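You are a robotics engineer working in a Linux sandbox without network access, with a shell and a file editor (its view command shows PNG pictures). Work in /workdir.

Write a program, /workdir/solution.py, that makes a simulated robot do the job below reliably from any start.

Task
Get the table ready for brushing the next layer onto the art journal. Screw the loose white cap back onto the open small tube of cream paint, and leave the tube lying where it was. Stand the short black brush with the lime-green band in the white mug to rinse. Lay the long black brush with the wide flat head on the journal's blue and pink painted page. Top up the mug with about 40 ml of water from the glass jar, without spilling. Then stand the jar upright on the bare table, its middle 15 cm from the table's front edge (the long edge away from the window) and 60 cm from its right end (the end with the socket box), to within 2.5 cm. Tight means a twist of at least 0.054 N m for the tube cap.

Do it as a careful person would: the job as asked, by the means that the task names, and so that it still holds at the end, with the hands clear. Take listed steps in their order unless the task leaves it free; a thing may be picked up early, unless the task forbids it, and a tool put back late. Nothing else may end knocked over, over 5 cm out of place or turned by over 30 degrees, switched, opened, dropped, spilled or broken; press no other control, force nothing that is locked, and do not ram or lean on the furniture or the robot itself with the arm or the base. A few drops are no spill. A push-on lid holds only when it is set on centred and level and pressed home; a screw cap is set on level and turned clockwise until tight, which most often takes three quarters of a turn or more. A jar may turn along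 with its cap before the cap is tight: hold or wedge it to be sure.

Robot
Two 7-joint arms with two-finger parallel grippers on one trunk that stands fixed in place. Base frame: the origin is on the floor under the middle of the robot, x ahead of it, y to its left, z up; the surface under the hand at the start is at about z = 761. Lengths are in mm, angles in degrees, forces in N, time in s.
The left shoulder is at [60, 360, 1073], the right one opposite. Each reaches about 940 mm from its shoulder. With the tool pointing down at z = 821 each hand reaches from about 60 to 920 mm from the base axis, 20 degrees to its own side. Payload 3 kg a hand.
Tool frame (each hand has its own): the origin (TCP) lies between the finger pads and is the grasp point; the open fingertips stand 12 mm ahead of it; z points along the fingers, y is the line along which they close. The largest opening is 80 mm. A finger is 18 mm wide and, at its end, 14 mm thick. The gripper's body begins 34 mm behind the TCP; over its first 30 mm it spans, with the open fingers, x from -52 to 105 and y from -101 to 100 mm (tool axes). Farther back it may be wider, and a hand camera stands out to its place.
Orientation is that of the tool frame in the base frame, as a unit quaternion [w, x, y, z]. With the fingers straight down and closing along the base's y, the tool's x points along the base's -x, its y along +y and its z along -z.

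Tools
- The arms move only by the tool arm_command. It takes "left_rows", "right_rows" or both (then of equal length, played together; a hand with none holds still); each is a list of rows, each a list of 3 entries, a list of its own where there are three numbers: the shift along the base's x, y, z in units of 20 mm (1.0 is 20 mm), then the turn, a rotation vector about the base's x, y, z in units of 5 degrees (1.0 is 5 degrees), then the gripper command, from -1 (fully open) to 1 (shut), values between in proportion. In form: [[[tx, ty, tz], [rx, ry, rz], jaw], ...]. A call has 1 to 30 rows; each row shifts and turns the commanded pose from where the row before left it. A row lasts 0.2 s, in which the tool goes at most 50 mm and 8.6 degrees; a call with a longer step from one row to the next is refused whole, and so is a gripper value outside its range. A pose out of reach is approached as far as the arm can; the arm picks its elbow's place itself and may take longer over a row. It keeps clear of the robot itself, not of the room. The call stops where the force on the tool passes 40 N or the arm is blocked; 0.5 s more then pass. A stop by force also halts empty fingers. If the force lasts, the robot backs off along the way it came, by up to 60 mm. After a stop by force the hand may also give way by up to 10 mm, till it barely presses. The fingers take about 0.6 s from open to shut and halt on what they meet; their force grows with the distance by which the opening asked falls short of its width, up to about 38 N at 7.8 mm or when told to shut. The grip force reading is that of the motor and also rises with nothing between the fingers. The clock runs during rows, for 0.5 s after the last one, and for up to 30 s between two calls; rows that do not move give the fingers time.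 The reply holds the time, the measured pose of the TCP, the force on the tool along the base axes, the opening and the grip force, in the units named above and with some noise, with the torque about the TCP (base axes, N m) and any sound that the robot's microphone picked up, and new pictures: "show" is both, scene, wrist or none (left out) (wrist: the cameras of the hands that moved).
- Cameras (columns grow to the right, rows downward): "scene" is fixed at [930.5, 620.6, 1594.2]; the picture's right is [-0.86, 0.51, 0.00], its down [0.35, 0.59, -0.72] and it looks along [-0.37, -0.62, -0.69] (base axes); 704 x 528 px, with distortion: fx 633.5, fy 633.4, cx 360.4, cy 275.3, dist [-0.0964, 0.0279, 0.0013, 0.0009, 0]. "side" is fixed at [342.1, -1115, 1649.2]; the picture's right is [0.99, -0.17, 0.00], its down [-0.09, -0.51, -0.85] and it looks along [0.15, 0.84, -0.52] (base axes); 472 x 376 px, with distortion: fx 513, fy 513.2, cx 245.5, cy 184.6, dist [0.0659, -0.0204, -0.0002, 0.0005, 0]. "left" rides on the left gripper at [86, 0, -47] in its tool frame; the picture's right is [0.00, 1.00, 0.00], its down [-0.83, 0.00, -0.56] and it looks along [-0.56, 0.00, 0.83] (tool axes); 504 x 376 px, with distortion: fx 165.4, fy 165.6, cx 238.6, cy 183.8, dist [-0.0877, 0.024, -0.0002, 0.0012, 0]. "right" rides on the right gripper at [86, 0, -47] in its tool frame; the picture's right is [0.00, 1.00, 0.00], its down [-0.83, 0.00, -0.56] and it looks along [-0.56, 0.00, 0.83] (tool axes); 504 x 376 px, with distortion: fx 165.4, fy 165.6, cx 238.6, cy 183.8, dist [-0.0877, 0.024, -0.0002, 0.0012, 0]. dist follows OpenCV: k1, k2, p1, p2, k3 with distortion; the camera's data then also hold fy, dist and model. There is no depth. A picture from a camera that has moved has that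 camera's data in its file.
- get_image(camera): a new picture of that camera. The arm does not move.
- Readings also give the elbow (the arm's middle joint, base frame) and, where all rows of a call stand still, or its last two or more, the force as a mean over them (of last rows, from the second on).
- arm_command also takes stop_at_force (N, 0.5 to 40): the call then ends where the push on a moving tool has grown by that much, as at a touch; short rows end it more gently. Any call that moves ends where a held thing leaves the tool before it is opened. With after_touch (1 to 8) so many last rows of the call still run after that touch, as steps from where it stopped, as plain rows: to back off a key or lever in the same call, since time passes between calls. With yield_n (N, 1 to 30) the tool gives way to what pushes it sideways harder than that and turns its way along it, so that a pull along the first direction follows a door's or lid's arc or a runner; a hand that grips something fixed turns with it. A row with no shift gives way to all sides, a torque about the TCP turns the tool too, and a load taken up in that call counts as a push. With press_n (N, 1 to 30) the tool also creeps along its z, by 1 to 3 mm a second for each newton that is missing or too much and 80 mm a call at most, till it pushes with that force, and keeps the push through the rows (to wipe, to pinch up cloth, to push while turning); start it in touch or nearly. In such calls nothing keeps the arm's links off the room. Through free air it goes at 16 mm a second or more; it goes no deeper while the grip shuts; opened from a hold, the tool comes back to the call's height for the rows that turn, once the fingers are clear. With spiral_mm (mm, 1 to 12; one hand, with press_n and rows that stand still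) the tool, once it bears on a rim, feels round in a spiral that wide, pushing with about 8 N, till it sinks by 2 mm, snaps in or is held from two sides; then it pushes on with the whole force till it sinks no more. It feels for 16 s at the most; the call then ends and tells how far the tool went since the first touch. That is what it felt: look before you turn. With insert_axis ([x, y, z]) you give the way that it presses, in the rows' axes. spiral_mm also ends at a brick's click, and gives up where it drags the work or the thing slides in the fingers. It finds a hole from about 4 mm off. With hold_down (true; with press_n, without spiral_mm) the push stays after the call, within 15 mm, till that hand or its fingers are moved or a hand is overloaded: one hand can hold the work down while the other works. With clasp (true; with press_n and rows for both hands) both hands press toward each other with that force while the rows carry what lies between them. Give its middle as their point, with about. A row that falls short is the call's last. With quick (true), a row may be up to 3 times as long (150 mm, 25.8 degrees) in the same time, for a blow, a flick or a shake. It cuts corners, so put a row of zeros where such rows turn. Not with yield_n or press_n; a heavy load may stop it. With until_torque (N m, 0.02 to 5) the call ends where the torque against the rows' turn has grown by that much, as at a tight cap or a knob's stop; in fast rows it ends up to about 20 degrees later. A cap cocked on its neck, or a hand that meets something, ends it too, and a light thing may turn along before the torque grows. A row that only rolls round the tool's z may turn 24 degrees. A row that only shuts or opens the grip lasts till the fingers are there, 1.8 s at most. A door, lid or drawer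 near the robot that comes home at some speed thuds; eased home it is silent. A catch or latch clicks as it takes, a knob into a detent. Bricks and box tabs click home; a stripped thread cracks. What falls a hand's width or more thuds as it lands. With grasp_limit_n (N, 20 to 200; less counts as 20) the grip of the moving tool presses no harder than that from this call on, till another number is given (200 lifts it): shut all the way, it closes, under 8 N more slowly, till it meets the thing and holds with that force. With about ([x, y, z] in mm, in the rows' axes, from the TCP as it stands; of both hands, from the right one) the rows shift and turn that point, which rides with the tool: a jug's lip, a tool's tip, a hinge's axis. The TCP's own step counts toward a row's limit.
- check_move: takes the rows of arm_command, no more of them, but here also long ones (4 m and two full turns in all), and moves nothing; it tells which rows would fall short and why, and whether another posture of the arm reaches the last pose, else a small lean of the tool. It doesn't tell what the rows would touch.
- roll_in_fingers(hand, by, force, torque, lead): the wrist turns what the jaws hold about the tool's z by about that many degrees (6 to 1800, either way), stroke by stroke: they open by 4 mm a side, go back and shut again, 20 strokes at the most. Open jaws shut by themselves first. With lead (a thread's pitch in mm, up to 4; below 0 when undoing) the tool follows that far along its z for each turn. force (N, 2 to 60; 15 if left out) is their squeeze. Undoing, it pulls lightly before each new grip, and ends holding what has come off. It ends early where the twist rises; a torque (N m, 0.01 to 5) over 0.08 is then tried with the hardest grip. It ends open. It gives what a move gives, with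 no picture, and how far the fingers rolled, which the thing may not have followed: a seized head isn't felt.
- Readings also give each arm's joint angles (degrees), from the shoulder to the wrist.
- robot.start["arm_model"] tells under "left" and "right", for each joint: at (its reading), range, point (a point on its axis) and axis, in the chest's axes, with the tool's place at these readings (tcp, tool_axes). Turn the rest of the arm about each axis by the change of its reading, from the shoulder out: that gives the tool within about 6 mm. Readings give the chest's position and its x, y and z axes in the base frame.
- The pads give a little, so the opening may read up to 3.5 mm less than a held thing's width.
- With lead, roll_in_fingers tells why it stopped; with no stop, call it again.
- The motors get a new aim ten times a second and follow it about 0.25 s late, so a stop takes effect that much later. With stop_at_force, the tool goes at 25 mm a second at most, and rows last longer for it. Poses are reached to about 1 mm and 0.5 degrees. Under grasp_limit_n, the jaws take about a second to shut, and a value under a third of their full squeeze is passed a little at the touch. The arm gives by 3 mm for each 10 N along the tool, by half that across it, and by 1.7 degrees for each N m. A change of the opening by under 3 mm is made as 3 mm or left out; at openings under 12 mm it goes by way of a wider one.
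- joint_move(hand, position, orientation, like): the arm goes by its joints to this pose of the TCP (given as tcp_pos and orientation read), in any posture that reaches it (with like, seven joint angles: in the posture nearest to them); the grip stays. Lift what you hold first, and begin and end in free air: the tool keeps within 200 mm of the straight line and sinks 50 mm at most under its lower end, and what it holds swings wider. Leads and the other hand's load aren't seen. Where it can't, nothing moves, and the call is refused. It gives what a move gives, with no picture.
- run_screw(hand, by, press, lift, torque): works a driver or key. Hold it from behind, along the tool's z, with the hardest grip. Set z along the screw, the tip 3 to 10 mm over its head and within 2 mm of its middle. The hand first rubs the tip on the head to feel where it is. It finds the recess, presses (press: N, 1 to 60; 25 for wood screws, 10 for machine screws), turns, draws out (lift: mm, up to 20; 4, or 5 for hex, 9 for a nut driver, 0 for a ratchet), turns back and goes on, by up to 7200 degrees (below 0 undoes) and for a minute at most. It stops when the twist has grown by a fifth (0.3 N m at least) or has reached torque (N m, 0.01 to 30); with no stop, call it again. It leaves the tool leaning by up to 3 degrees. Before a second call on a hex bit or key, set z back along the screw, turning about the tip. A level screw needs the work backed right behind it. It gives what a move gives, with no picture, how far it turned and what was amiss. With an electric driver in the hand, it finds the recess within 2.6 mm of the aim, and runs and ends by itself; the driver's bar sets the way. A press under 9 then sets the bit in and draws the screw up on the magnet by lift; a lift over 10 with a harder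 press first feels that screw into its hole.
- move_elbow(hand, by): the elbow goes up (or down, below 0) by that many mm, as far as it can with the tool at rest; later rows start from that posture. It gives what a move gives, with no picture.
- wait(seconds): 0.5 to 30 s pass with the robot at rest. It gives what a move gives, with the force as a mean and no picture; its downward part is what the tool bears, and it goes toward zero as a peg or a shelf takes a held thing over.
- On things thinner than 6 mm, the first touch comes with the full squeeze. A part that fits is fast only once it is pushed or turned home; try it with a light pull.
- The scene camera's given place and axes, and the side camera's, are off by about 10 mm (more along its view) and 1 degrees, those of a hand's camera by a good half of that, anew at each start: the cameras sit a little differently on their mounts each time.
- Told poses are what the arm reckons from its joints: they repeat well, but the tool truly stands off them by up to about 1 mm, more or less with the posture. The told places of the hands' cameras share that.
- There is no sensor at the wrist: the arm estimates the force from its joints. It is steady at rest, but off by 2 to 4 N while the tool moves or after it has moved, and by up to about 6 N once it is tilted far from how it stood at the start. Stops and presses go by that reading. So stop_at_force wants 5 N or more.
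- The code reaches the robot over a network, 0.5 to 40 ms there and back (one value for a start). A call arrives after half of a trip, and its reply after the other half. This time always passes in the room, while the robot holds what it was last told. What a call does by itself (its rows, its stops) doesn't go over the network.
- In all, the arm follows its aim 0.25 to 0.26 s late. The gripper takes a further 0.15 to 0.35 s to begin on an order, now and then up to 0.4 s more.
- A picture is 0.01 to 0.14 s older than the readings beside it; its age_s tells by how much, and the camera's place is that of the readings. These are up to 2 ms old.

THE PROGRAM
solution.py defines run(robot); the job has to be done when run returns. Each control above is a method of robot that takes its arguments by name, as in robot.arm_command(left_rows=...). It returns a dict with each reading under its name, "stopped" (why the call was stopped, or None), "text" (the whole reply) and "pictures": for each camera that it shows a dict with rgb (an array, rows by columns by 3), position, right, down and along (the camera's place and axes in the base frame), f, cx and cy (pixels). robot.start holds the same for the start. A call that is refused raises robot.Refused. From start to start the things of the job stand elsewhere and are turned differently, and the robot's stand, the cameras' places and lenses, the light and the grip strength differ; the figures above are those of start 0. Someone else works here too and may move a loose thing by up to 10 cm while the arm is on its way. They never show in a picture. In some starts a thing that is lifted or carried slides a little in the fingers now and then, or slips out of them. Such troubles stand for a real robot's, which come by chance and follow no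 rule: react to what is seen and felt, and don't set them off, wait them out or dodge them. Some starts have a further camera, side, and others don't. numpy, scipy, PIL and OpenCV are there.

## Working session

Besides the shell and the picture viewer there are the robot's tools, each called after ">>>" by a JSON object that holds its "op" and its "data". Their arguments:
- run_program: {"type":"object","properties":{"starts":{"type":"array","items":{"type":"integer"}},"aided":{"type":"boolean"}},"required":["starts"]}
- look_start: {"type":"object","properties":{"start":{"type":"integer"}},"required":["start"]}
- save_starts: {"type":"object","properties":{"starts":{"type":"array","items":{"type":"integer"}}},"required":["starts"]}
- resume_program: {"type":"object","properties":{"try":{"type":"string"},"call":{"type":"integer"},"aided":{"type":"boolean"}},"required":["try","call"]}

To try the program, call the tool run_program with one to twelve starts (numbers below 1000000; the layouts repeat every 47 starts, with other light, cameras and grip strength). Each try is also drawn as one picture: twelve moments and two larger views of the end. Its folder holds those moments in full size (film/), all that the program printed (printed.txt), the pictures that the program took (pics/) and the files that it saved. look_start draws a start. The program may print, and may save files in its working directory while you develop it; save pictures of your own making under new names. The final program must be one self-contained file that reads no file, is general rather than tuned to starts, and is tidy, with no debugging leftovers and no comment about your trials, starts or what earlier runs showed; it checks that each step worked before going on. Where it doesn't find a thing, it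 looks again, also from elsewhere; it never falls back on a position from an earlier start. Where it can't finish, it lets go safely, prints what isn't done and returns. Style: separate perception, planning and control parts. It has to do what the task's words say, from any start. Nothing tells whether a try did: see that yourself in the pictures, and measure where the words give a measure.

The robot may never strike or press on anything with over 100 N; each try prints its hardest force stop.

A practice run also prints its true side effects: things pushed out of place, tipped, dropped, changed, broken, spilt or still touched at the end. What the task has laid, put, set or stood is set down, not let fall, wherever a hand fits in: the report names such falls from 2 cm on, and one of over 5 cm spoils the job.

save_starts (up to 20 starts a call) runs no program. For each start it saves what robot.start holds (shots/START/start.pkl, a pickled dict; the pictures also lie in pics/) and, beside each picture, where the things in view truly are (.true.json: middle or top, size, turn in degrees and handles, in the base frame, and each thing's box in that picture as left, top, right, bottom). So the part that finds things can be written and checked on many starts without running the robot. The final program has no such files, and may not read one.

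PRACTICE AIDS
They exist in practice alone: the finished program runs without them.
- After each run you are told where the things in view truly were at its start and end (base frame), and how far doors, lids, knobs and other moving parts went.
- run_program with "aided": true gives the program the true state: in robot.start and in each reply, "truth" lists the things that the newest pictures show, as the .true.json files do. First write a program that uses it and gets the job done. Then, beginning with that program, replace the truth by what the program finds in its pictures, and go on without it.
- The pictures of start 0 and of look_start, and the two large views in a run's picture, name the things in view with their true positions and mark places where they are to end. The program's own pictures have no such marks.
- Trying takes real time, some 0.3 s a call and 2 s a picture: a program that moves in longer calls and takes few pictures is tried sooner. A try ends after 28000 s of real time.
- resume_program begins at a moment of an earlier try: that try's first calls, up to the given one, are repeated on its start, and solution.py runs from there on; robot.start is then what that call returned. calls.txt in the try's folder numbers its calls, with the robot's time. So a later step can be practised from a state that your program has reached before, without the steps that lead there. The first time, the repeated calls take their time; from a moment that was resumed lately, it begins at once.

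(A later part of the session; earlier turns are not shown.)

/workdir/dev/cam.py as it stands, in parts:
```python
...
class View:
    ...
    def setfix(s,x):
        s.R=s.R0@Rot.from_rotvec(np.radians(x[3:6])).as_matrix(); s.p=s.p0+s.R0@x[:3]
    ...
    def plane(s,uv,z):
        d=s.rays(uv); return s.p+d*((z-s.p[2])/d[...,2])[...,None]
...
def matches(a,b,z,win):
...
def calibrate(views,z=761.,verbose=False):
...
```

View /workdir/tmp/m1.png

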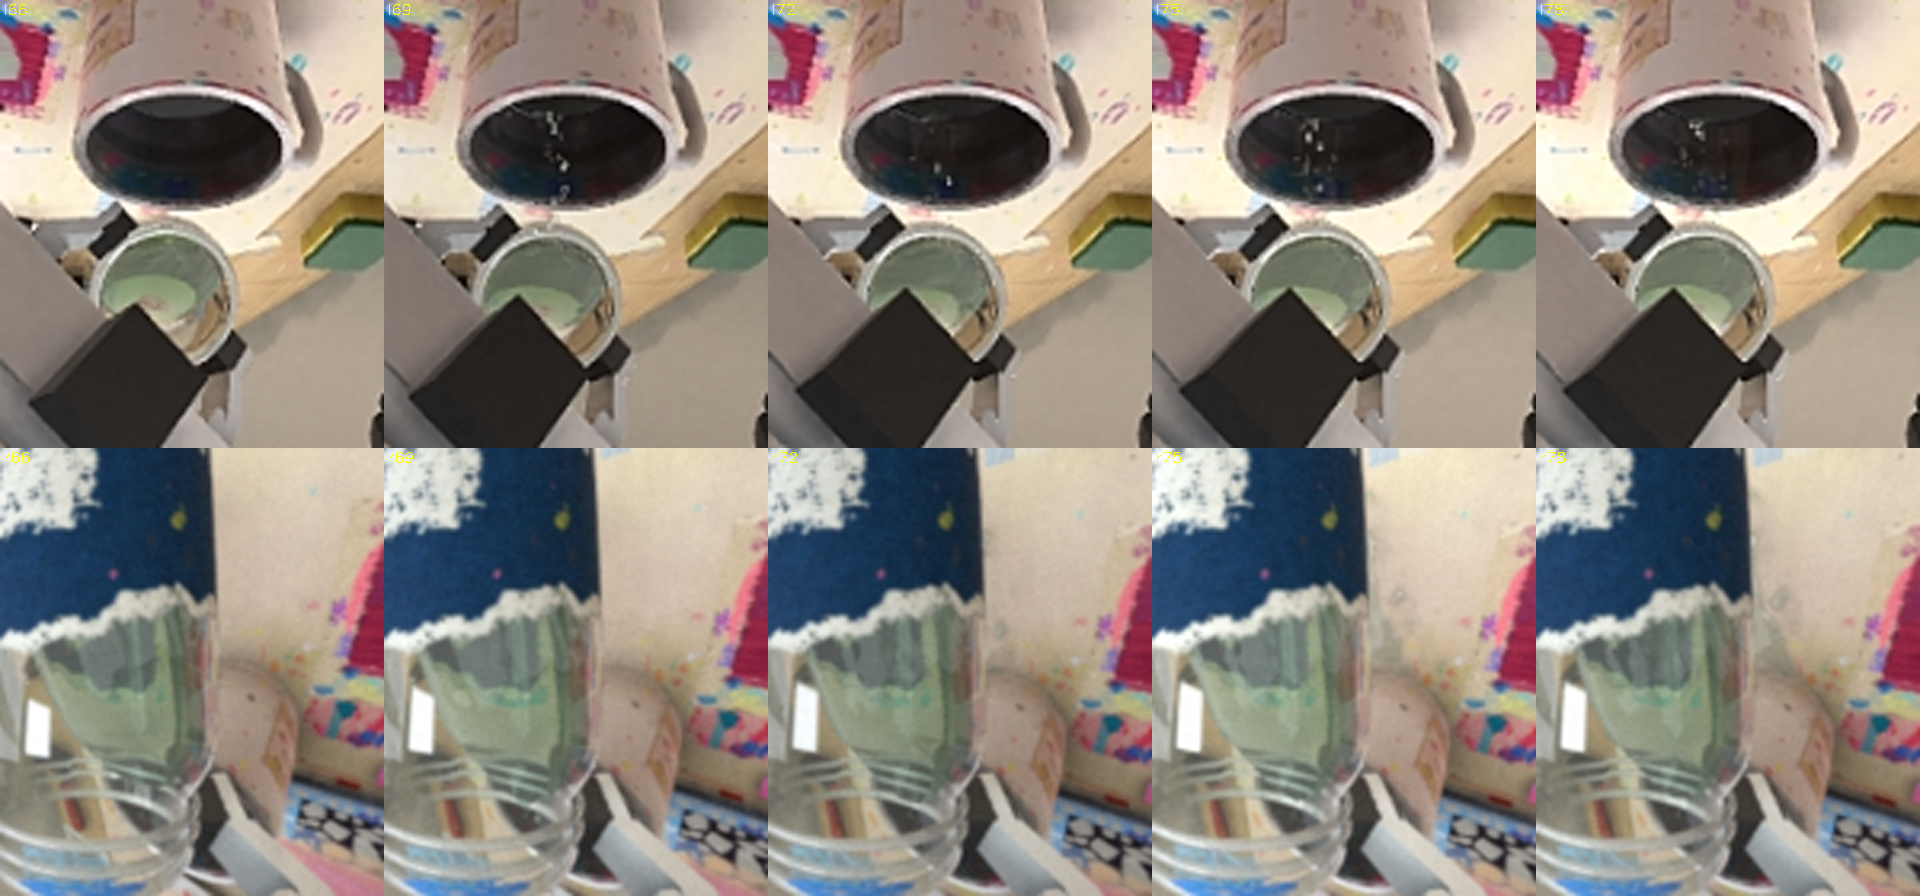

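View /workdir/runs/006_start21/film.png

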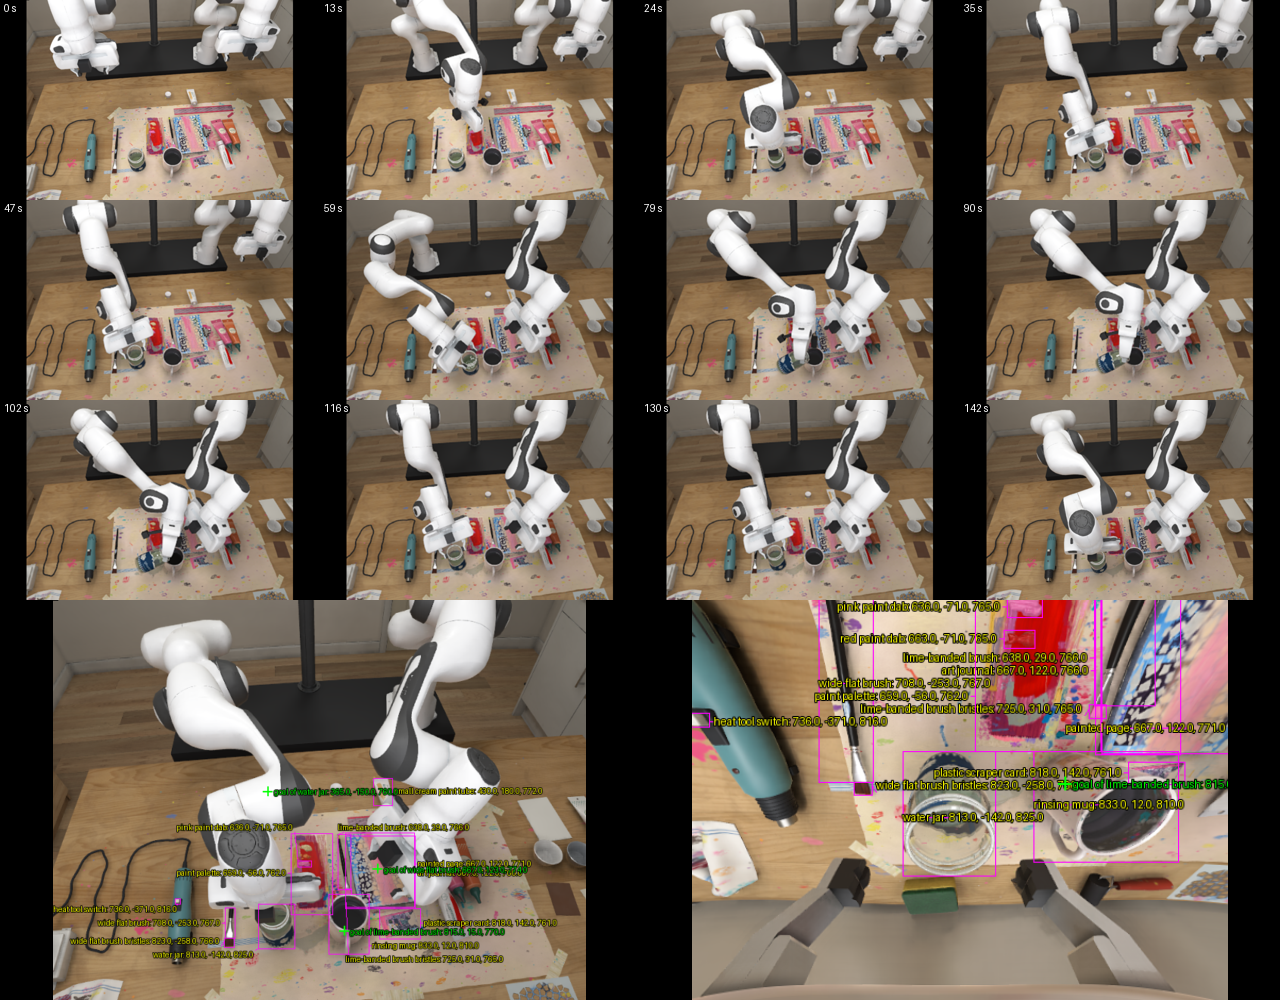

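```bash
cd /workdir/tmp; cat > c3.py <<'E'
import sys; sys.path.insert(0,'/workdir/dev')
from cam import *; from v import *
np.set_printoptions(suppress=True,precision=3,linewidth=200)
r='../runs/006_start21/'
for s in 'ab':
    views=[View(ld(r+f'cal{i}{s}.pkl')[1]) for i in range(5)]
    x0=calibrate(views,verbose=True)
for i in range(5):
    a=ld(r+f'cal{i}a.pkl')[1]; b=ld(r+f'cal{i}b.pkl')[1]
    g=[cv2.cvtColor(p['rgb'],cv2.COLOR_RGB2GRAY)[20:220,100:400].astype(np.float32) for p in (a,b)]
    print(a['position']-b['position'],a['along']-b['along'],a['age_s'],cv2.phaseCorrelate(*g)[0])
views+=[View(ld(r+f'lev{i}.pkl')[1]) for i in range(3)]
for v in views: v.setfix(x0)
M=[(a,b,m) for i,a in enumerate(views) for b in views[i+1:] for m in [matches(a,b,x0[6],6)] if m]
K0=views[0].K.copy(); d0=views[0].dist.copy()
def f(x,intr,per):
    for i,v in enumerate(views):
        v.K=K0.copy(); v.dist=d0.copy()
        if intr: v.K[0,0]+=x[7];v.K[1,1]+=x[8];v.K[0,2]+=x[9];v.K[1,2]+=x[10]; v.dist[:4]+=x[11:15]/100
        v.setfix(x[:6]+(x[15+6*i:21+6*i] if per else 0))
    e=np.concatenate([((a.plane(m[0],x[6])-b.plane(m[1],x[6]))[:,:2]/m[2]).ravel() for a,b,m in M])
    e=np.sign(e)*np.sqrt(np.log1p((e/.4)**2))
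    return np.concatenate([e,x[:3]/10,x[3:6]/1,[(x[6]-761)/.3],x[7:15]/10,x[15:]*np.tile([1,1,1,5,5,5],8)])
for intr,per in [(0,0),(1,0),(0,1),(1,1)]:
    x=np.zeros(15+48); x[:7]=x0
    x=least_squares(f,x,args=(intr,per),max_nfev=40).x
    print(intr,per,np.median(abs(f(x,intr,per)[:-63]))*.4,x[:15]); 
    if per: print(x[15:].reshape(-1,6))
E
python3 c3.py
```

```text
[  0.69  -0.28   7.07  -0.27   0.6   -0.48 761.58] 1017 0.39
[  0.54  -0.41   7.04  -0.3    0.63  -0.44 761.45] 963 0.35
[  0.55  -0.43   7.02  -0.31   0.63  -0.44 761.39] 926 0.34
[  0.85  -0.2    7.33  -0.24   0.61  -0.53 761.87] 1037 0.37
[  0.8   -0.28   7.26  -0.26   0.62  -0.51 761.75] 965 0.33
[  0.86  -0.34   7.27  -0.26   0.61  -0.52 761.69] 966 0.32
[-0.2  0.5  0.1] [-0.    -0.001  0.   ] 0.024 (-0.0812976266270482, -0.14680298816888637)
[0.5 0.1 0.4] [-0.002  0.001 -0.   ] 0.043 (-0.09139184632209663, 0.1592928713059507)
[ 0.7  0.3 -0.2] [-0.002 -0.001 -0.   ] 0.035 (-0.11000112350367885, -0.0921198024791181)
[-0.4  0.   0. ] [-0.001  0.001  0.   ] 0.033 (0.18551054541109124, -0.2998792926518661)
[0.1 0.1 0.3] [0. 0. 0.] 0.05 (0.5011713939268816, 0.3244655230422495)
0 0 0.34048615848250496 [  0.75    0.223   6.968  -0.244   0.605  -0.456 762.817   0.      0.      0.      0.      0.      0.      0.      0.   ]
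1 0 0.32257774960683205 [  0.338  -0.141   7.284   0.11    0.507  -0.448 762.973  -0.079   0.009  -0.565  -1.244  -0.295   0.137  -0.174   0.006]
0 1 0.291965274241165 [  0.109  -3.692  13.641  -0.102   0.527  -0.81  761.235  -0.      0.      0.      0.      0.      0.      0.      0.   ]
[[-0.872  1.298  2.861 -0.117  0.051 -0.051]
 [-1.123  0.493 -1.417  0.267  0.305  0.143]
 [-0.33   0.984  1.771 -0.125 -0.072 -0.147]
 [-2.412  2.907  2.393 -0.061 -0.08  -0.044]
 [ 0.917 -1.653 -0.465  0.111  0.026 -0.047]
 [ 2.194 -1.077  0.045 -0.019 -0.315  0.007]
 [ 1.474 -1.296 -1.065  0.049 -0.121  0.034]
 [ 0.152 -1.694 -3.987 -0.108  0.226  0.073]]
1 1 0.2926357009142629 [ -0.474  -5.303  14.962   0.47    0.316  -0.913 761.207  -0.773  -0.162  -1.268  -2.638  -0.261   0.202  -0.098  -0.048]
[[-0.735  1.408  3.078 -0.016 -0.07  -0.027]
 [-0.754  0.467 -1.528  0.174  0.229  0.192]
 [-0.255  0.386  1.893 -0.206 -0.133 -0.149]
 [-2.346  2.964  2.242 -0.037 -0.164  0.099]
 [ 0.718 -1.498  0.05   0.224  0.086 -0.098]
 [ 1.909 -1.53  -0.222 -0.151 -0.253 -0.041]
 [ 1.363 -1.242 -1.282  0.013 -0.042 -0.044]
 [ 0.095 -1.009 -4.082  0.018  0.361  0.032]]
```

```bash
cd /workdir && ls -la . dev tmp runs && cat dev/base.py && cat dev/kin.py
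```

```text
.:
total 40
drwxr-xr-x  8 agent agent 4096 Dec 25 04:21 .
drwxr-xr-x 22 root  root  4096 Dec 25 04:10 ..
drwxr-xr-x  2 agent agent 4096 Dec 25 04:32 dev
drwxr-xr-x  2 agent agent 4096 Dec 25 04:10 pics
drwxr-xr-x  6 agent agent 4096 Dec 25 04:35 runs
drwxr-xr-x 36 agent agent 4096 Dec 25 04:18 shots
-rw-r--r--  1 agent agent 5565 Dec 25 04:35 solution.py
drwxr-xr-x  3 agent agent 4096 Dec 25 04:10 start0
drwxr-xr-x  2 agent agent 4096 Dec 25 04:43 tmp

dev:
total 20
drwxr-xr-x 2 agent agent 4096 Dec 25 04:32 .
drwxr-xr-x 8 agent agent 4096 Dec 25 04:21 ..
-rw-r--r-- 1 agent agent 3013 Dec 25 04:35 base.py
-rw-r--r-- 1 agent agent 3931 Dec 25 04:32 cam.py
-rw-r--r-- 1 agent agent 1791 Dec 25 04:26 kin.py

runs:
total 24
drwxr-xr-x 6 agent agent 4096 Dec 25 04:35 .
drwxr-xr-x 8 agent agent 4096 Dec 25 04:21 ..
drwxr-xr-x 4 agent agent 4096 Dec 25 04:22 003_start0
drwxr-xr-x 4 agent agent 4096 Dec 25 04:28 004_start7
drwxr-xr-x 4 agent agent 4096 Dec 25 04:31 005_start7
drwxr-xr-x 4 agent agent 4096 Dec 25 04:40 006_start21

tmp:
total 7972
drwxr-xr-x 2 agent agent    4096 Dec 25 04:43 .
drwxr-xr-x 8 agent agent    4096 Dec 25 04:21 ..
-rw-r--r-- 1 agent agent    1253 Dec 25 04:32 c1.py
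-rw-r--r-- 1 agent agent    1279 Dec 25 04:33 c2.py
-rw-r--r-- 1 agent agent    1529 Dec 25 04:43 c3.py
-rw-r--r-- 1 agent agent     718 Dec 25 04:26 e1.py
-rw-r--r-- 1 agent agent     204 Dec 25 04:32 fix0r.pkl
-rw-r--r-- 1 agent agent 2204329 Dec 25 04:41 m1.png
-rw-r--r-- 1 agent agent 2700874 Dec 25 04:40 m2.png
-rw-r--r-- 1 agent agent 3200428 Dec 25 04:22 m3.png
-rw-r--r-- 1 agent agent     820 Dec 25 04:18 mont.py
-rw-r--r-- 1 agent agent     635 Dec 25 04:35 patch.py
-rw-r--r-- 1 agent agent     771 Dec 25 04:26 reach.py
-rw-r--r-- 1 agent agent    1156 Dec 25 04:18 tab.py
-rw-r--r-- 1 agent agent     219 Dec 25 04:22 v.py
import numpy as np, pickle
from scipy.spatial.transform import Rotation as Rot
def unit(v):
    v=np.asarray(v,float); return v/np.linalg.norm(v)
def rot(axis,deg): return Rot.from_rotvec(unit(axis)*np.radians(deg)).as_matrix()
def q2R(q): return Rot.from_quat([q[1],q[2],q[3],q[0]]).as_matrix()
def R2q(R):
    x,y,z,w=Rot.from_matrix(R).as_quat(); return [float(w),float(x),float(y),float(z)]
DOWN=np.array([[-1.,0,0],[0,1,0],[0,0,-1]])
def toolR(yaw=0,pitch=0,roll=0):
    # pitch>0: fingers lean forward (heading yaw)
    return rot([0,0,1],yaw)@rot([0,1,0],-pitch)@DOWN@rot([0,0,1],roll)
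class Bot:
    def __init__(s,robot):
        s.r=robot; s.last=robot.start; s.jaw={'left':-1,'right':-1}; s.log=[]
    def pose(s,h): return np.array(s.last[h+'_tcp_pos'],float),q2R(s.last[h+'_orientation'])
    def rows(s,h,p,R,jaw,step=40,turn=8,n=None):
        p0,R0=s.pose(h); d=np.asarray(p,float)-p0; w=np.degrees(Rot.from_matrix(R@R0.T).as_rotvec())
        n=n or max(1,int(np.ceil(max(np.linalg.norm(d)/step,np.linalg.norm(w)/turn))))
        return [[list(d/n/20),list(w/n/5),jaw]]*n
    def move(s,h,p,R=None,jaw=None,step=40,turn=8,**k):
        if R is None: R=s.pose(h)[1]
        if jaw is not None: s.jaw[h]=jaw
        rows=s.rows(h,p,R,s.jaw[h],step,turn)
        for i in range(0,len(rows),30):
            s.last=s.r.arm_command(**{h+'_rows':rows[i:i+30]},**k)
            if s.last['stopped']: print('STOP',s.last['stopped']); break
        q,Q=s.pose(h)
        print(h,'move',np.round(p),'err',np.round(q-p,1),round(np.degrees(Rot.from_matrix(Q@R.T).magnitude()),2),s.last[h+'_joint angles'],'t',s.last['t'])
        return s.last
    def grip(s,h,jaw,**k):
        s.jaw[h]=jaw
        s.last=s.r.arm_command(**{h+'_rows':[[[0,0,0],[0,0,0],jaw]]},**k)
        print(h,'grip',s.last[h+'_grip_width'],s.last[h+'_grip_force'])
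    def pic(s,cam,name,settle=0):
        if settle: s.last=s.r.wait(seconds=settle)
        r=s.r.get_image(camera=cam)
        d=dict(r); 
        for k,v in s.last.items():
            if k not in d: d[k]=v
        pickle.dump(d,open(name+'.pkl','wb'))
        return r
def show(r,names=('cream paint tube','tube cap')):
    for t in r['truth']:
        if any(n in t['name'] for n in names): print('     ',t['name'],t.get('centre'),t.get('yaw'),t.get('tilt'),{k:v for k,v in t.items() if k not in('box','name','centre','yaw','tilt','size','foot_top_z')})
def short(r,h='right'):
    o='left' if h=='right' else 'right'
    print('  >>',r['stopped'],'; '.join(l for l in r['text'].split('\n') if not any(k in l for k in('chest','elbow','joint',o+'_'))))

def mugc(t):
    a=np.radians(t['yaw']+90); return np.array(t['centre'][:2])-16.5*np.array([np.cos(a),np.sin(a)])
def lookR(pos,target,yaw=None):
    """tool pose that puts the camera at pos looking at target"""
    d=unit(np.asarray(target,float)-pos); yaw=np.degrees(np.arctan2(d[1],d[0])) if yaw is None else yaw
    R=toolR(yaw,np.degrees(np.arccos(-d[2]))-34.2); return np.asarray(pos,float)-R@[86,0,-47],R
import numpy as np
from scipy.spatial.transform import Rotation as Rot
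class Arm:
    def __init__(s,model,chest=(0,0,1073.)):
        s.q0=np.radians(model['at']); s.lo,s.hi=np.radians(np.array(model['range'])).T
        s.pt=np.array(model['point'])+chest; s.ax=np.array(model['axis'],float); s.ax/=np.linalg.norm(s.ax,axis=1)[:,None]
        s.tcp=np.array(model['tcp'])+chest
        s.R0=Rot.from_matrix(np.array(model['tool_axes']).T).as_matrix()
        s.K=np.array([np.cross(np.eye(3),a) for a in s.ax]); s.K2=s.K@s.K
    def frames(s,q):
        n=len(q); R=np.tile(np.eye(3),(n,1,1)); t=np.zeros((n,3)); out=[]
        for i in range(7):
            a=(q[:,i]-s.q0[i])[:,None,None]
            Ri=np.eye(3)+np.sin(a)*s.K[i]+(1-np.cos(a))*s.K2[i]
            p=R@s.pt[i]+t
            R=R@Ri; t=p-R@s.pt[i]; out.append((R,t,p))
        return out
    def fk(s,q):
        F=s.frames(q); R,t,_=F[-1]; return R@s.tcp+t,R@s.R0,F
    def ik(s,p,R,q,it=40,W=200.):
        q=q.copy()
        for k in range(it+1):
            P,Q,F=s.fk(q)
            e=np.hstack([p-P,W*Rot.from_matrix(R@Q.transpose(0,2,1)).as_rotvec()])
            if k==it: break
            J=np.empty((len(q),6,7))
            for i,(Ri,ti,pi) in enumerate(F):
                a=Ri@s.ax[i]; J[:,:3,i]=np.cross(a,P-pi); J[:,3:,i]=W*a
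            for _ in range(2):
                dq=(J.transpose(0,2,1)@np.linalg.solve(J@J.transpose(0,2,1)+np.eye(6)*(25+.02*(e*e).sum(1))[:,None,None],e[:,:,None]))[:,:,0]
                blocked=((q<=s.lo+1e-6)&(dq<0))|((q>=s.hi-1e-6)&(dq>0))
                if not blocked.any(): break
                J=J*(~blocked)[:,None,:]
            dq*=np.minimum(1,.4/np.abs(dq).max(1).clip(1e-9))[:,None]
            q=np.clip(q+dq,s.lo,s.hi)
        return q,np.linalg.norm(e,axis=1)
```

```bash
cd /workdir && cat dev/cam.py && cat solution.py | tail -n 120 && cat tmp/tab.py tmp/mont.py tmp/v.py
```

```text
import numpy as np, cv2
from scipy.spatial.transform import Rotation as Rot
from scipy.optimize import least_squares
class View:
    def __init__(s,pic,fix=None):
        s.rgb=pic['rgb']; s.pic=pic
        s.K=np.array([[pic['f'],0,pic['cx']],[0,pic.get('fy',pic['f']),pic['cy']],[0,0,1.]]); s.dist=np.array(pic.get('dist',np.zeros(5)),float)
        s.R0=Rot.from_matrix(np.array([pic['right'],pic['down'],pic['along']]).T).as_matrix(); s.p0=np.array(pic['position'],float)
        s.setfix(np.zeros(6) if fix is None else fix)
    def setfix(s,x):
        s.R=s.R0@Rot.from_rotvec(np.radians(x[3:6])).as_matrix(); s.p=s.p0+s.R0@x[:3]
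    def project(s,P):
        c=(np.asarray(P,float)-s.p)@s.R; z=np.maximum(c[...,2],1e-6); x,y=c[...,0]/z,c[...,1]/z
        r2=x*x+y*y; k1,k2,p1,p2,k3=s.dist; bad=(c[...,2]<1)|(r2>6); r2=np.minimum(r2,6); f=1+r2*(k1+r2*(k2+r2*k3))
        u=s.K[0,0]*(x*f+2*p1*x*y+p2*(r2+2*x*x))+s.K[0,2]; v=s.K[1,1]*(y*f+p1*(r2+2*y*y)+2*p2*x*y)+s.K[1,2]
        return np.where(bad[...,None],-1e4,np.stack([u,v],-1))
    def rays(s,uv):
        uv=np.asarray(uv,float); n=cv2.undistortPointsIter(uv.reshape(-1,1,2),s.K,s.dist,None,None,(3,40,1e-9)).reshape(uv.shape)
        return np.concatenate([n,np.ones(uv.shape[:-1]+(1,))],-1)@s.R.T
    def plane(s,uv,z):
        d=s.rays(uv); return s.p+d*((z-s.p[2])/d[...,2])[...,None]
    def sample(s,P,img=None):
        uv=s.project(P).astype(np.float32); img=s.rgb if img is None else img
        sh=uv.shape[:-1]; u=uv.reshape(-1,sh[-1],2)
        out=cv2.remap(img,u[...,0],u[...,1],cv2.INTER_CUBIC)
        return out.reshape(sh+img.shape[2:]),uv
    def ortho(s,x0,x1,y0,y1,z,res):
        X,Y=np.meshgrid(np.arange(x1,x0,-res),np.arange(y1,y0,-res),indexing='ij'); P=np.stack([X,Y,X*0+z],-1)
        im,uv=s.sample(P); h,w=s.rgb.shape[:2]
        ok=(uv[...,0]>2)&(uv[...,0]<w-3)&(uv[...,1]>2)&(uv[...,1]<h-3)
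        if s.K[0,0]<300: ok&=(uv[...,1]<230)|((uv[...,1]<300)&((uv[...,0]<60)|(uv[...,0]>410)))
        return im,ok,P
def matches(a,b,z,win):
    res=max(.6,min(a.p[2],b.p[2])-z)/200 if False else max(a.p[2]-z,b.p[2]-z)/200
    c=(a.p+b.p)/2; S=260*res
    box=(c[0]-S,c[0]+S,c[1]-S,c[1]+S,z,res)
    G=[]
    for v in (a,b):
        im,ok,P=v.ortho(*box); g=im.astype(np.float32); g=np.log(g+20); g=cv2.GaussianBlur(g,(0,0),.8)-cv2.GaussianBlur(g,(0,0),5)
        ok&=np.linalg.norm(P[...,:2]-v.p[:2],axis=-1)<1.5*(v.p[2]-z)
        G.append((g,ok))
    r=9; w=int(win/res)+2
    m=cv2.erode((G[0][1]&G[1][1]).astype(np.uint8),np.ones((2*r+5,2*r+5)))
    m[:r+w+1]=0;m[-r-w-1:]=0;m[:,:r+w+1]=0;m[:,-r-w-1:]=0
    pts=cv2.goodFeaturesToTrack(G[0][0][...,1].copy(),150,.003,10,mask=m,blockSize=7)
    A=[];B=[]
    for x,y in ([] if pts is None else pts[:,0].astype(int)):
        c=cv2.matchTemplate(G[1][0][y-r-w:y+r+w+1,x-r-w:x+r+w+1],G[0][0][y-r:y+r+1,x-r:x+r+1],cv2.TM_CCOEFF_NORMED)
        i,j=np.unravel_index(c.argmax(),c.shape)
        if c[i,j]<.75 or min(i,j)==0 or max(i,j)==2*w: continue
        di=(c[i-1,j]-c[i+1,j])/(2*(c[i-1,j]-2*c[i,j]+c[i+1,j])); dj=(c[i,j-1]-c[i,j+1])/(2*(c[i,j-1]-2*c[i,j]+c[i,j+1]))
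        A.append(P[y,x]); B.append(P[y,x]-res*np.array([i+di-w,j+dj-w,0]))
    if len(A)<5: return None
    return a.project(np.array(A)),b.project(np.array(B)),res
def calibrate(views,z=761.,verbose=False):
    x=np.zeros(7); x[6]=z
    for win in (25,6,4):
        for v in views: v.setfix(x)
        M=[(a,b,m) for i,a in enumerate(views) for b in views[i+1:] for m in [matches(a,b,x[6],win)] if m]
        def f(x):
            for v in views: v.setfix(x)
            return np.concatenate([((a.plane(m[0],x[6])-b.plane(m[1],x[6]))[:,:2]/m[2]).ravel() for a,b,m in M]+[x[:3]/6,x[3:6]/.6,[(x[6]-z)/3]])
        x=least_squares(f,x,loss='cauchy',f_scale=1 if win>10 else .4).x
        if verbose: print(x.round(2),sum(len(m[0]) for _,_,m in M),np.median(abs(f(x))).round(2))
    for v in views: v.setfix(x)
    return x
import numpy as np, pickle
from scipy.spatial.transform import Rotation as Rot
def unit(v):
    v=np.asarray(v,float); return v/np.linalg.norm(v)
def rot(axis,deg): return Rot.from_rotvec(unit(axis)*np.radians(deg)).as_matrix()
def q2R(q): return Rot.from_quat([q[1],q[2],q[3],q[0]]).as_matrix()
def R2q(R):
    x,y,z,w=Rot.from_matrix(R).as_quat(); return [float(w),float(x),float(y),float(z)]
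DOWN=np.array([[-1.,0,0],[0,1,0],[0,0,-1]])
def toolR(yaw=0,pitch=0,roll=0):
    # pitch>0: fingers lean forward (heading yaw)
    return rot([0,0,1],yaw)@rot([0,1,0],-pitch)@DOWN@rot([0,0,1],roll)
class Bot:
    def __init__(s,robot):
        s.r=robot; s.last=robot.start; s.jaw={'left':-1,'right':-1}; s.log=[]
    def pose(s,h): return np.array(s.last[h+'_tcp_pos'],float),q2R(s.last[h+'_orientation'])
    def rows(s,h,p,R,jaw,step=40,turn=8,n=None):
        p0,R0=s.pose(h); d=np.asarray(p,float)-p0; w=np.degrees(Rot.from_matrix(R@R0.T).as_rotvec())
        n=n or max(1,int(np.ceil(max(np.linalg.norm(d)/step,np.linalg.norm(w)/turn))))
        return [[list(d/n/20),list(w/n/5),jaw]]*n
    def move(s,h,p,R=None,jaw=None,step=40,turn=8,**k):
        if R is None: R=s.pose(h)[1]
        if jaw is not None: s.jaw[h]=jaw
        rows=s.rows(h,p,R,s.jaw[h],step,turn)
        for i in range(0,len(rows),30):
            s.last=s.r.arm_command(**{h+'_rows':rows[i:i+30]},**k)
            if s.last['stopped']: print('STOP',s.last['stopped']); break
        q,Q=s.pose(h)
        print(h,'move',np.round(p),'err',np.round(q-p,1),round(np.degrees(Rot.from_matrix(Q@R.T).magnitude()),2),s.last[h+'_joint angles'],'t',s.last['t'])
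        return s.last
    def grip(s,h,jaw,**k):
        s.jaw[h]=jaw
        s.last=s.r.arm_command(**{h+'_rows':[[[0,0,0],[0,0,0],jaw]]},**k)
        print(h,'grip',s.last[h+'_grip_width'],s.last[h+'_grip_force'])
    def pic(s,cam,name,settle=0):
        if settle: s.last=s.r.wait(seconds=settle)
        r=s.r.get_image(camera=cam)
        d=dict(r); 
        for k,v in s.last.items():
            if k not in d: d[k]=v
        pickle.dump(d,open(name+'.pkl','wb'))
        return r
def show(r,names=('cream paint tube','tube cap')):
    for t in r['truth']:
        if any(n in t['name'] for n in names): print('     ',t['name'],t.get('centre'),t.get('yaw'),t.get('tilt'),{k:v for k,v in t.items() if k not in('box','name','centre','yaw','tilt','size','foot_top_z')})
def short(r,h='right'):
    o='left' if h=='right' else 'right'
    print('  >>',r['stopped'],'; '.join(l for l in r['text'].split('\n') if not any(k in l for k in('chest','elbow','joint',o+'_'))))

def mugc(t):
    a=np.radians(t['yaw']+90); return np.array(t['centre'][:2])-16.5*np.array([np.cos(a),np.sin(a)])
def lookR(pos,target,yaw=None):
    """tool pose that puts the camera at pos looking at target"""
    d=unit(np.asarray(target,float)-pos); yaw=np.degrees(np.arctan2(d[1],d[0])) if yaw is None else yaw
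    R=toolR(yaw,np.degrees(np.arccos(-d[2]))-34.2); return np.asarray(pos,float)-R@[86,0,-47],R
def run(robot):
    b=Bot(robot)
    T={t['name']:t for t in robot.start['truth']}
    J=np.array(T['water jar']['centre'][:2]+[761.]); M=np.append(mugc(T['rinsing mug']),858)
    b.move('left',[500,400,1100],toolR())
    for i,(p,R) in enumerate([([600,-100,1000],toolR()),([650,-50,900],toolR(60)),([680,-100,950],toolR(-60,10)),([600,-50,950],toolR(20,-20)),([700,-130,1000],toolR(0,20))]):
        b.move('right',p,R); b.pic('right',f'cal{i}a'); b.pic('right',f'cal{i}b',1.0)
    for i,(dx,z) in enumerate([(-30,1000),(-90,980),(-130,930)]):
        p,R=lookR(J+[dx,0,z-761],J+[0,0,70]); b.move('right',p,R); b.pic('right',f'lev{i}',.5)
    head=20; R=toolR(head,55); hd=rot([0,0,1],head)[:,0]
    g=J+[0,0,120]-3*hd
    b.move('right',g-R[:,2]*70,R); b.pic('right','pre',.5)
    b.move('right',g,R,step=10); b.pic('right','pre2',.5)
    b.grip('right',1); short(b.last); show(b.last,['jar'])
    def weigh():
        b.last=robot.wait(seconds=2); print('   W',b.last['right_mean force'],b.last['right_wrist_torque'],[l for l in b.last['text'].split('\n') if 'sound' in l or 'hear' in l])
    weigh()
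    for k in range(3):
        b.move('right',g+[0,0,10],R,step=10); b.move('right',g+[0,0,30],R,step=10); weigh()
    show(b.pic('right','held'),['jar'])
    p,Rl=lookR(M+[-60,170,110],M+[0,-10,20]); b.move('left',p,Rl)
    gam=100; u=rot([0,0,1],gam)[:,0]; w=rot([0,0,1],gam)[:,1]
    R0=rot([0,0,1],gam-45-head)
    def pose(th,L):
        Q=rot(w,th); base=L-Q@(28*u+[0,0,128]); return base+Q@R0@(g-J),Q@R0@R
    L=M-u*15+[0,0,20]
    b.move('right',*pose(0,M-u*70+[0,0,60]),step=20,turn=4)
    b.move('right',*pose(30,M-u*35+[0,0,45]),step=10,turn=3)
    b.move('right',*pose(45,L+[0,0,15]),step=10,turn=3)
    for th in range(48,80,3):
        b.move('right',*pose(th,L+[0,0,max(0,(60-th))]),step=10,turn=1); short(b.last)
        r=b.pic('left',f'l{th}');show(r,['jar','mug']); weigh(); b.pic('right',f'r{th}')
    b.move('right',*pose(45,L+[0,0,15]),step=10,turn=3)
    b.move('right',*pose(30,M-u*35+[0,0,45]),step=10,turn=3)
    b.move('right',*pose(0,M-u*70+[0,0,60]),step=20,turn=4)
    b.move('right',g+[0,0,30],R,step=20,turn=4)
    for k in range(3):
        b.move('right',g+[0,0,10],R,step=10); b.move('right',g+[0,0,30],R,step=10); weigh()
    show(b.pic('right','held2'),['jar'])
    b.move('right',g,R,step=5); b.grip('right',-1)
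    b.move('right',g-R[:,2]*70,R)
    for i,(dx,z) in enumerate([(-130,930),(-90,980),(-30,1000)]):
        p,R=lookR(J+[dx,0,z-761],J+[0,0,70]); b.move('right',p,R); b.pic('right',f'lev{5-i}',.5)
import json,glob,pickle,numpy as np,os
names=set()
def truth(i):
    T={}
    for f in glob.glob(f'/workdir/shots/{i}/pics/*.true.json'):
        for t in json.load(open(f))['things']: T[t['name']]=t
    return T
if __name__=='__main__':
  for i in sorted(int(x) for x in os.listdir('/workdir/shots')):
    T=truth(i); names|=set(T)
    s=f'{i:2d} '
    for n,a in [('small cream paint tube','tube'),('lime-banded brush','lime'),('wide flat brush','wide'),('rinsing mug','mug'),('water jar','jar'),('art journal','jrn'),('table front','tab')]:
        t=T.get(n)
        if t is None: s+=a+' None | '; continue
        c=t.get('centre',t.get('top'))
        s+=f"{a} {c[0]:4.0f},{c[1]:4.0f},{c[2]:3.0f} y{t['yaw']:4.0f}|"
    print(s)
  print(names)
  for i in sorted(int(x) for x in os.listdir('/workdir/shots')):
    d=pickle.load(open(f'/workdir/shots/{i}/start.pkl','rb'))
    T=truth(i)
    print(i,list(d['pictures']),d['pictures']['scene']['position'],d['pictures']['scene']['f'],d['pictures']['left']['f'],d['left_tcp_pos'],d['right_tcp_pos'],d['chest position'],T['water jar']['size'],T['rinsing mug']['size'],T['small cream paint tube']['size'])
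import sys, numpy as np, cv2
def mont(files, cols, out, scale=1.0, crop=None, labels=None):
    ims=[]
    for i,f in enumerate(files):
        im=cv2.imread(f) if isinstance(f,str) else f
        if im is None: continue
        if crop: im=im[crop[1]:crop[3],crop[0]:crop[2]]
        im=cv2.resize(im,None,fx=scale,fy=scale,interpolation=cv2.INTER_CUBIC if scale>1 else cv2.INTER_AREA)
        l=labels[i] if labels else (f if isinstance(f,str) else str(i))
        cv2.putText(im,str(l)[-40:],(3,14),0,0.5,(0,255,255),1)
        ims.append(im)
    h=max(i.shape[0] for i in ims); w=max(i.shape[1] for i in ims)
    rows=(len(ims)+cols-1)//cols
    M=np.zeros((rows*h,cols*w,3),np.uint8)
    for k,im in enumerate(ims):
        M[k//cols*h:k//cols*h+im.shape[0],k%cols*w:k%cols*w+im.shape[1]]=im
    cv2.imwrite(out,M)
import pickle,cv2,sys,numpy as np
from mont import mont
def ld(f):
    d=pickle.load(open(f,'rb')); c=list(d['pictures'])[0]; return d,d['pictures'][c]
def bgr(f): return np.ascontiguousarray(ld(f)[1]['rgb'][:,:,::-1])
```

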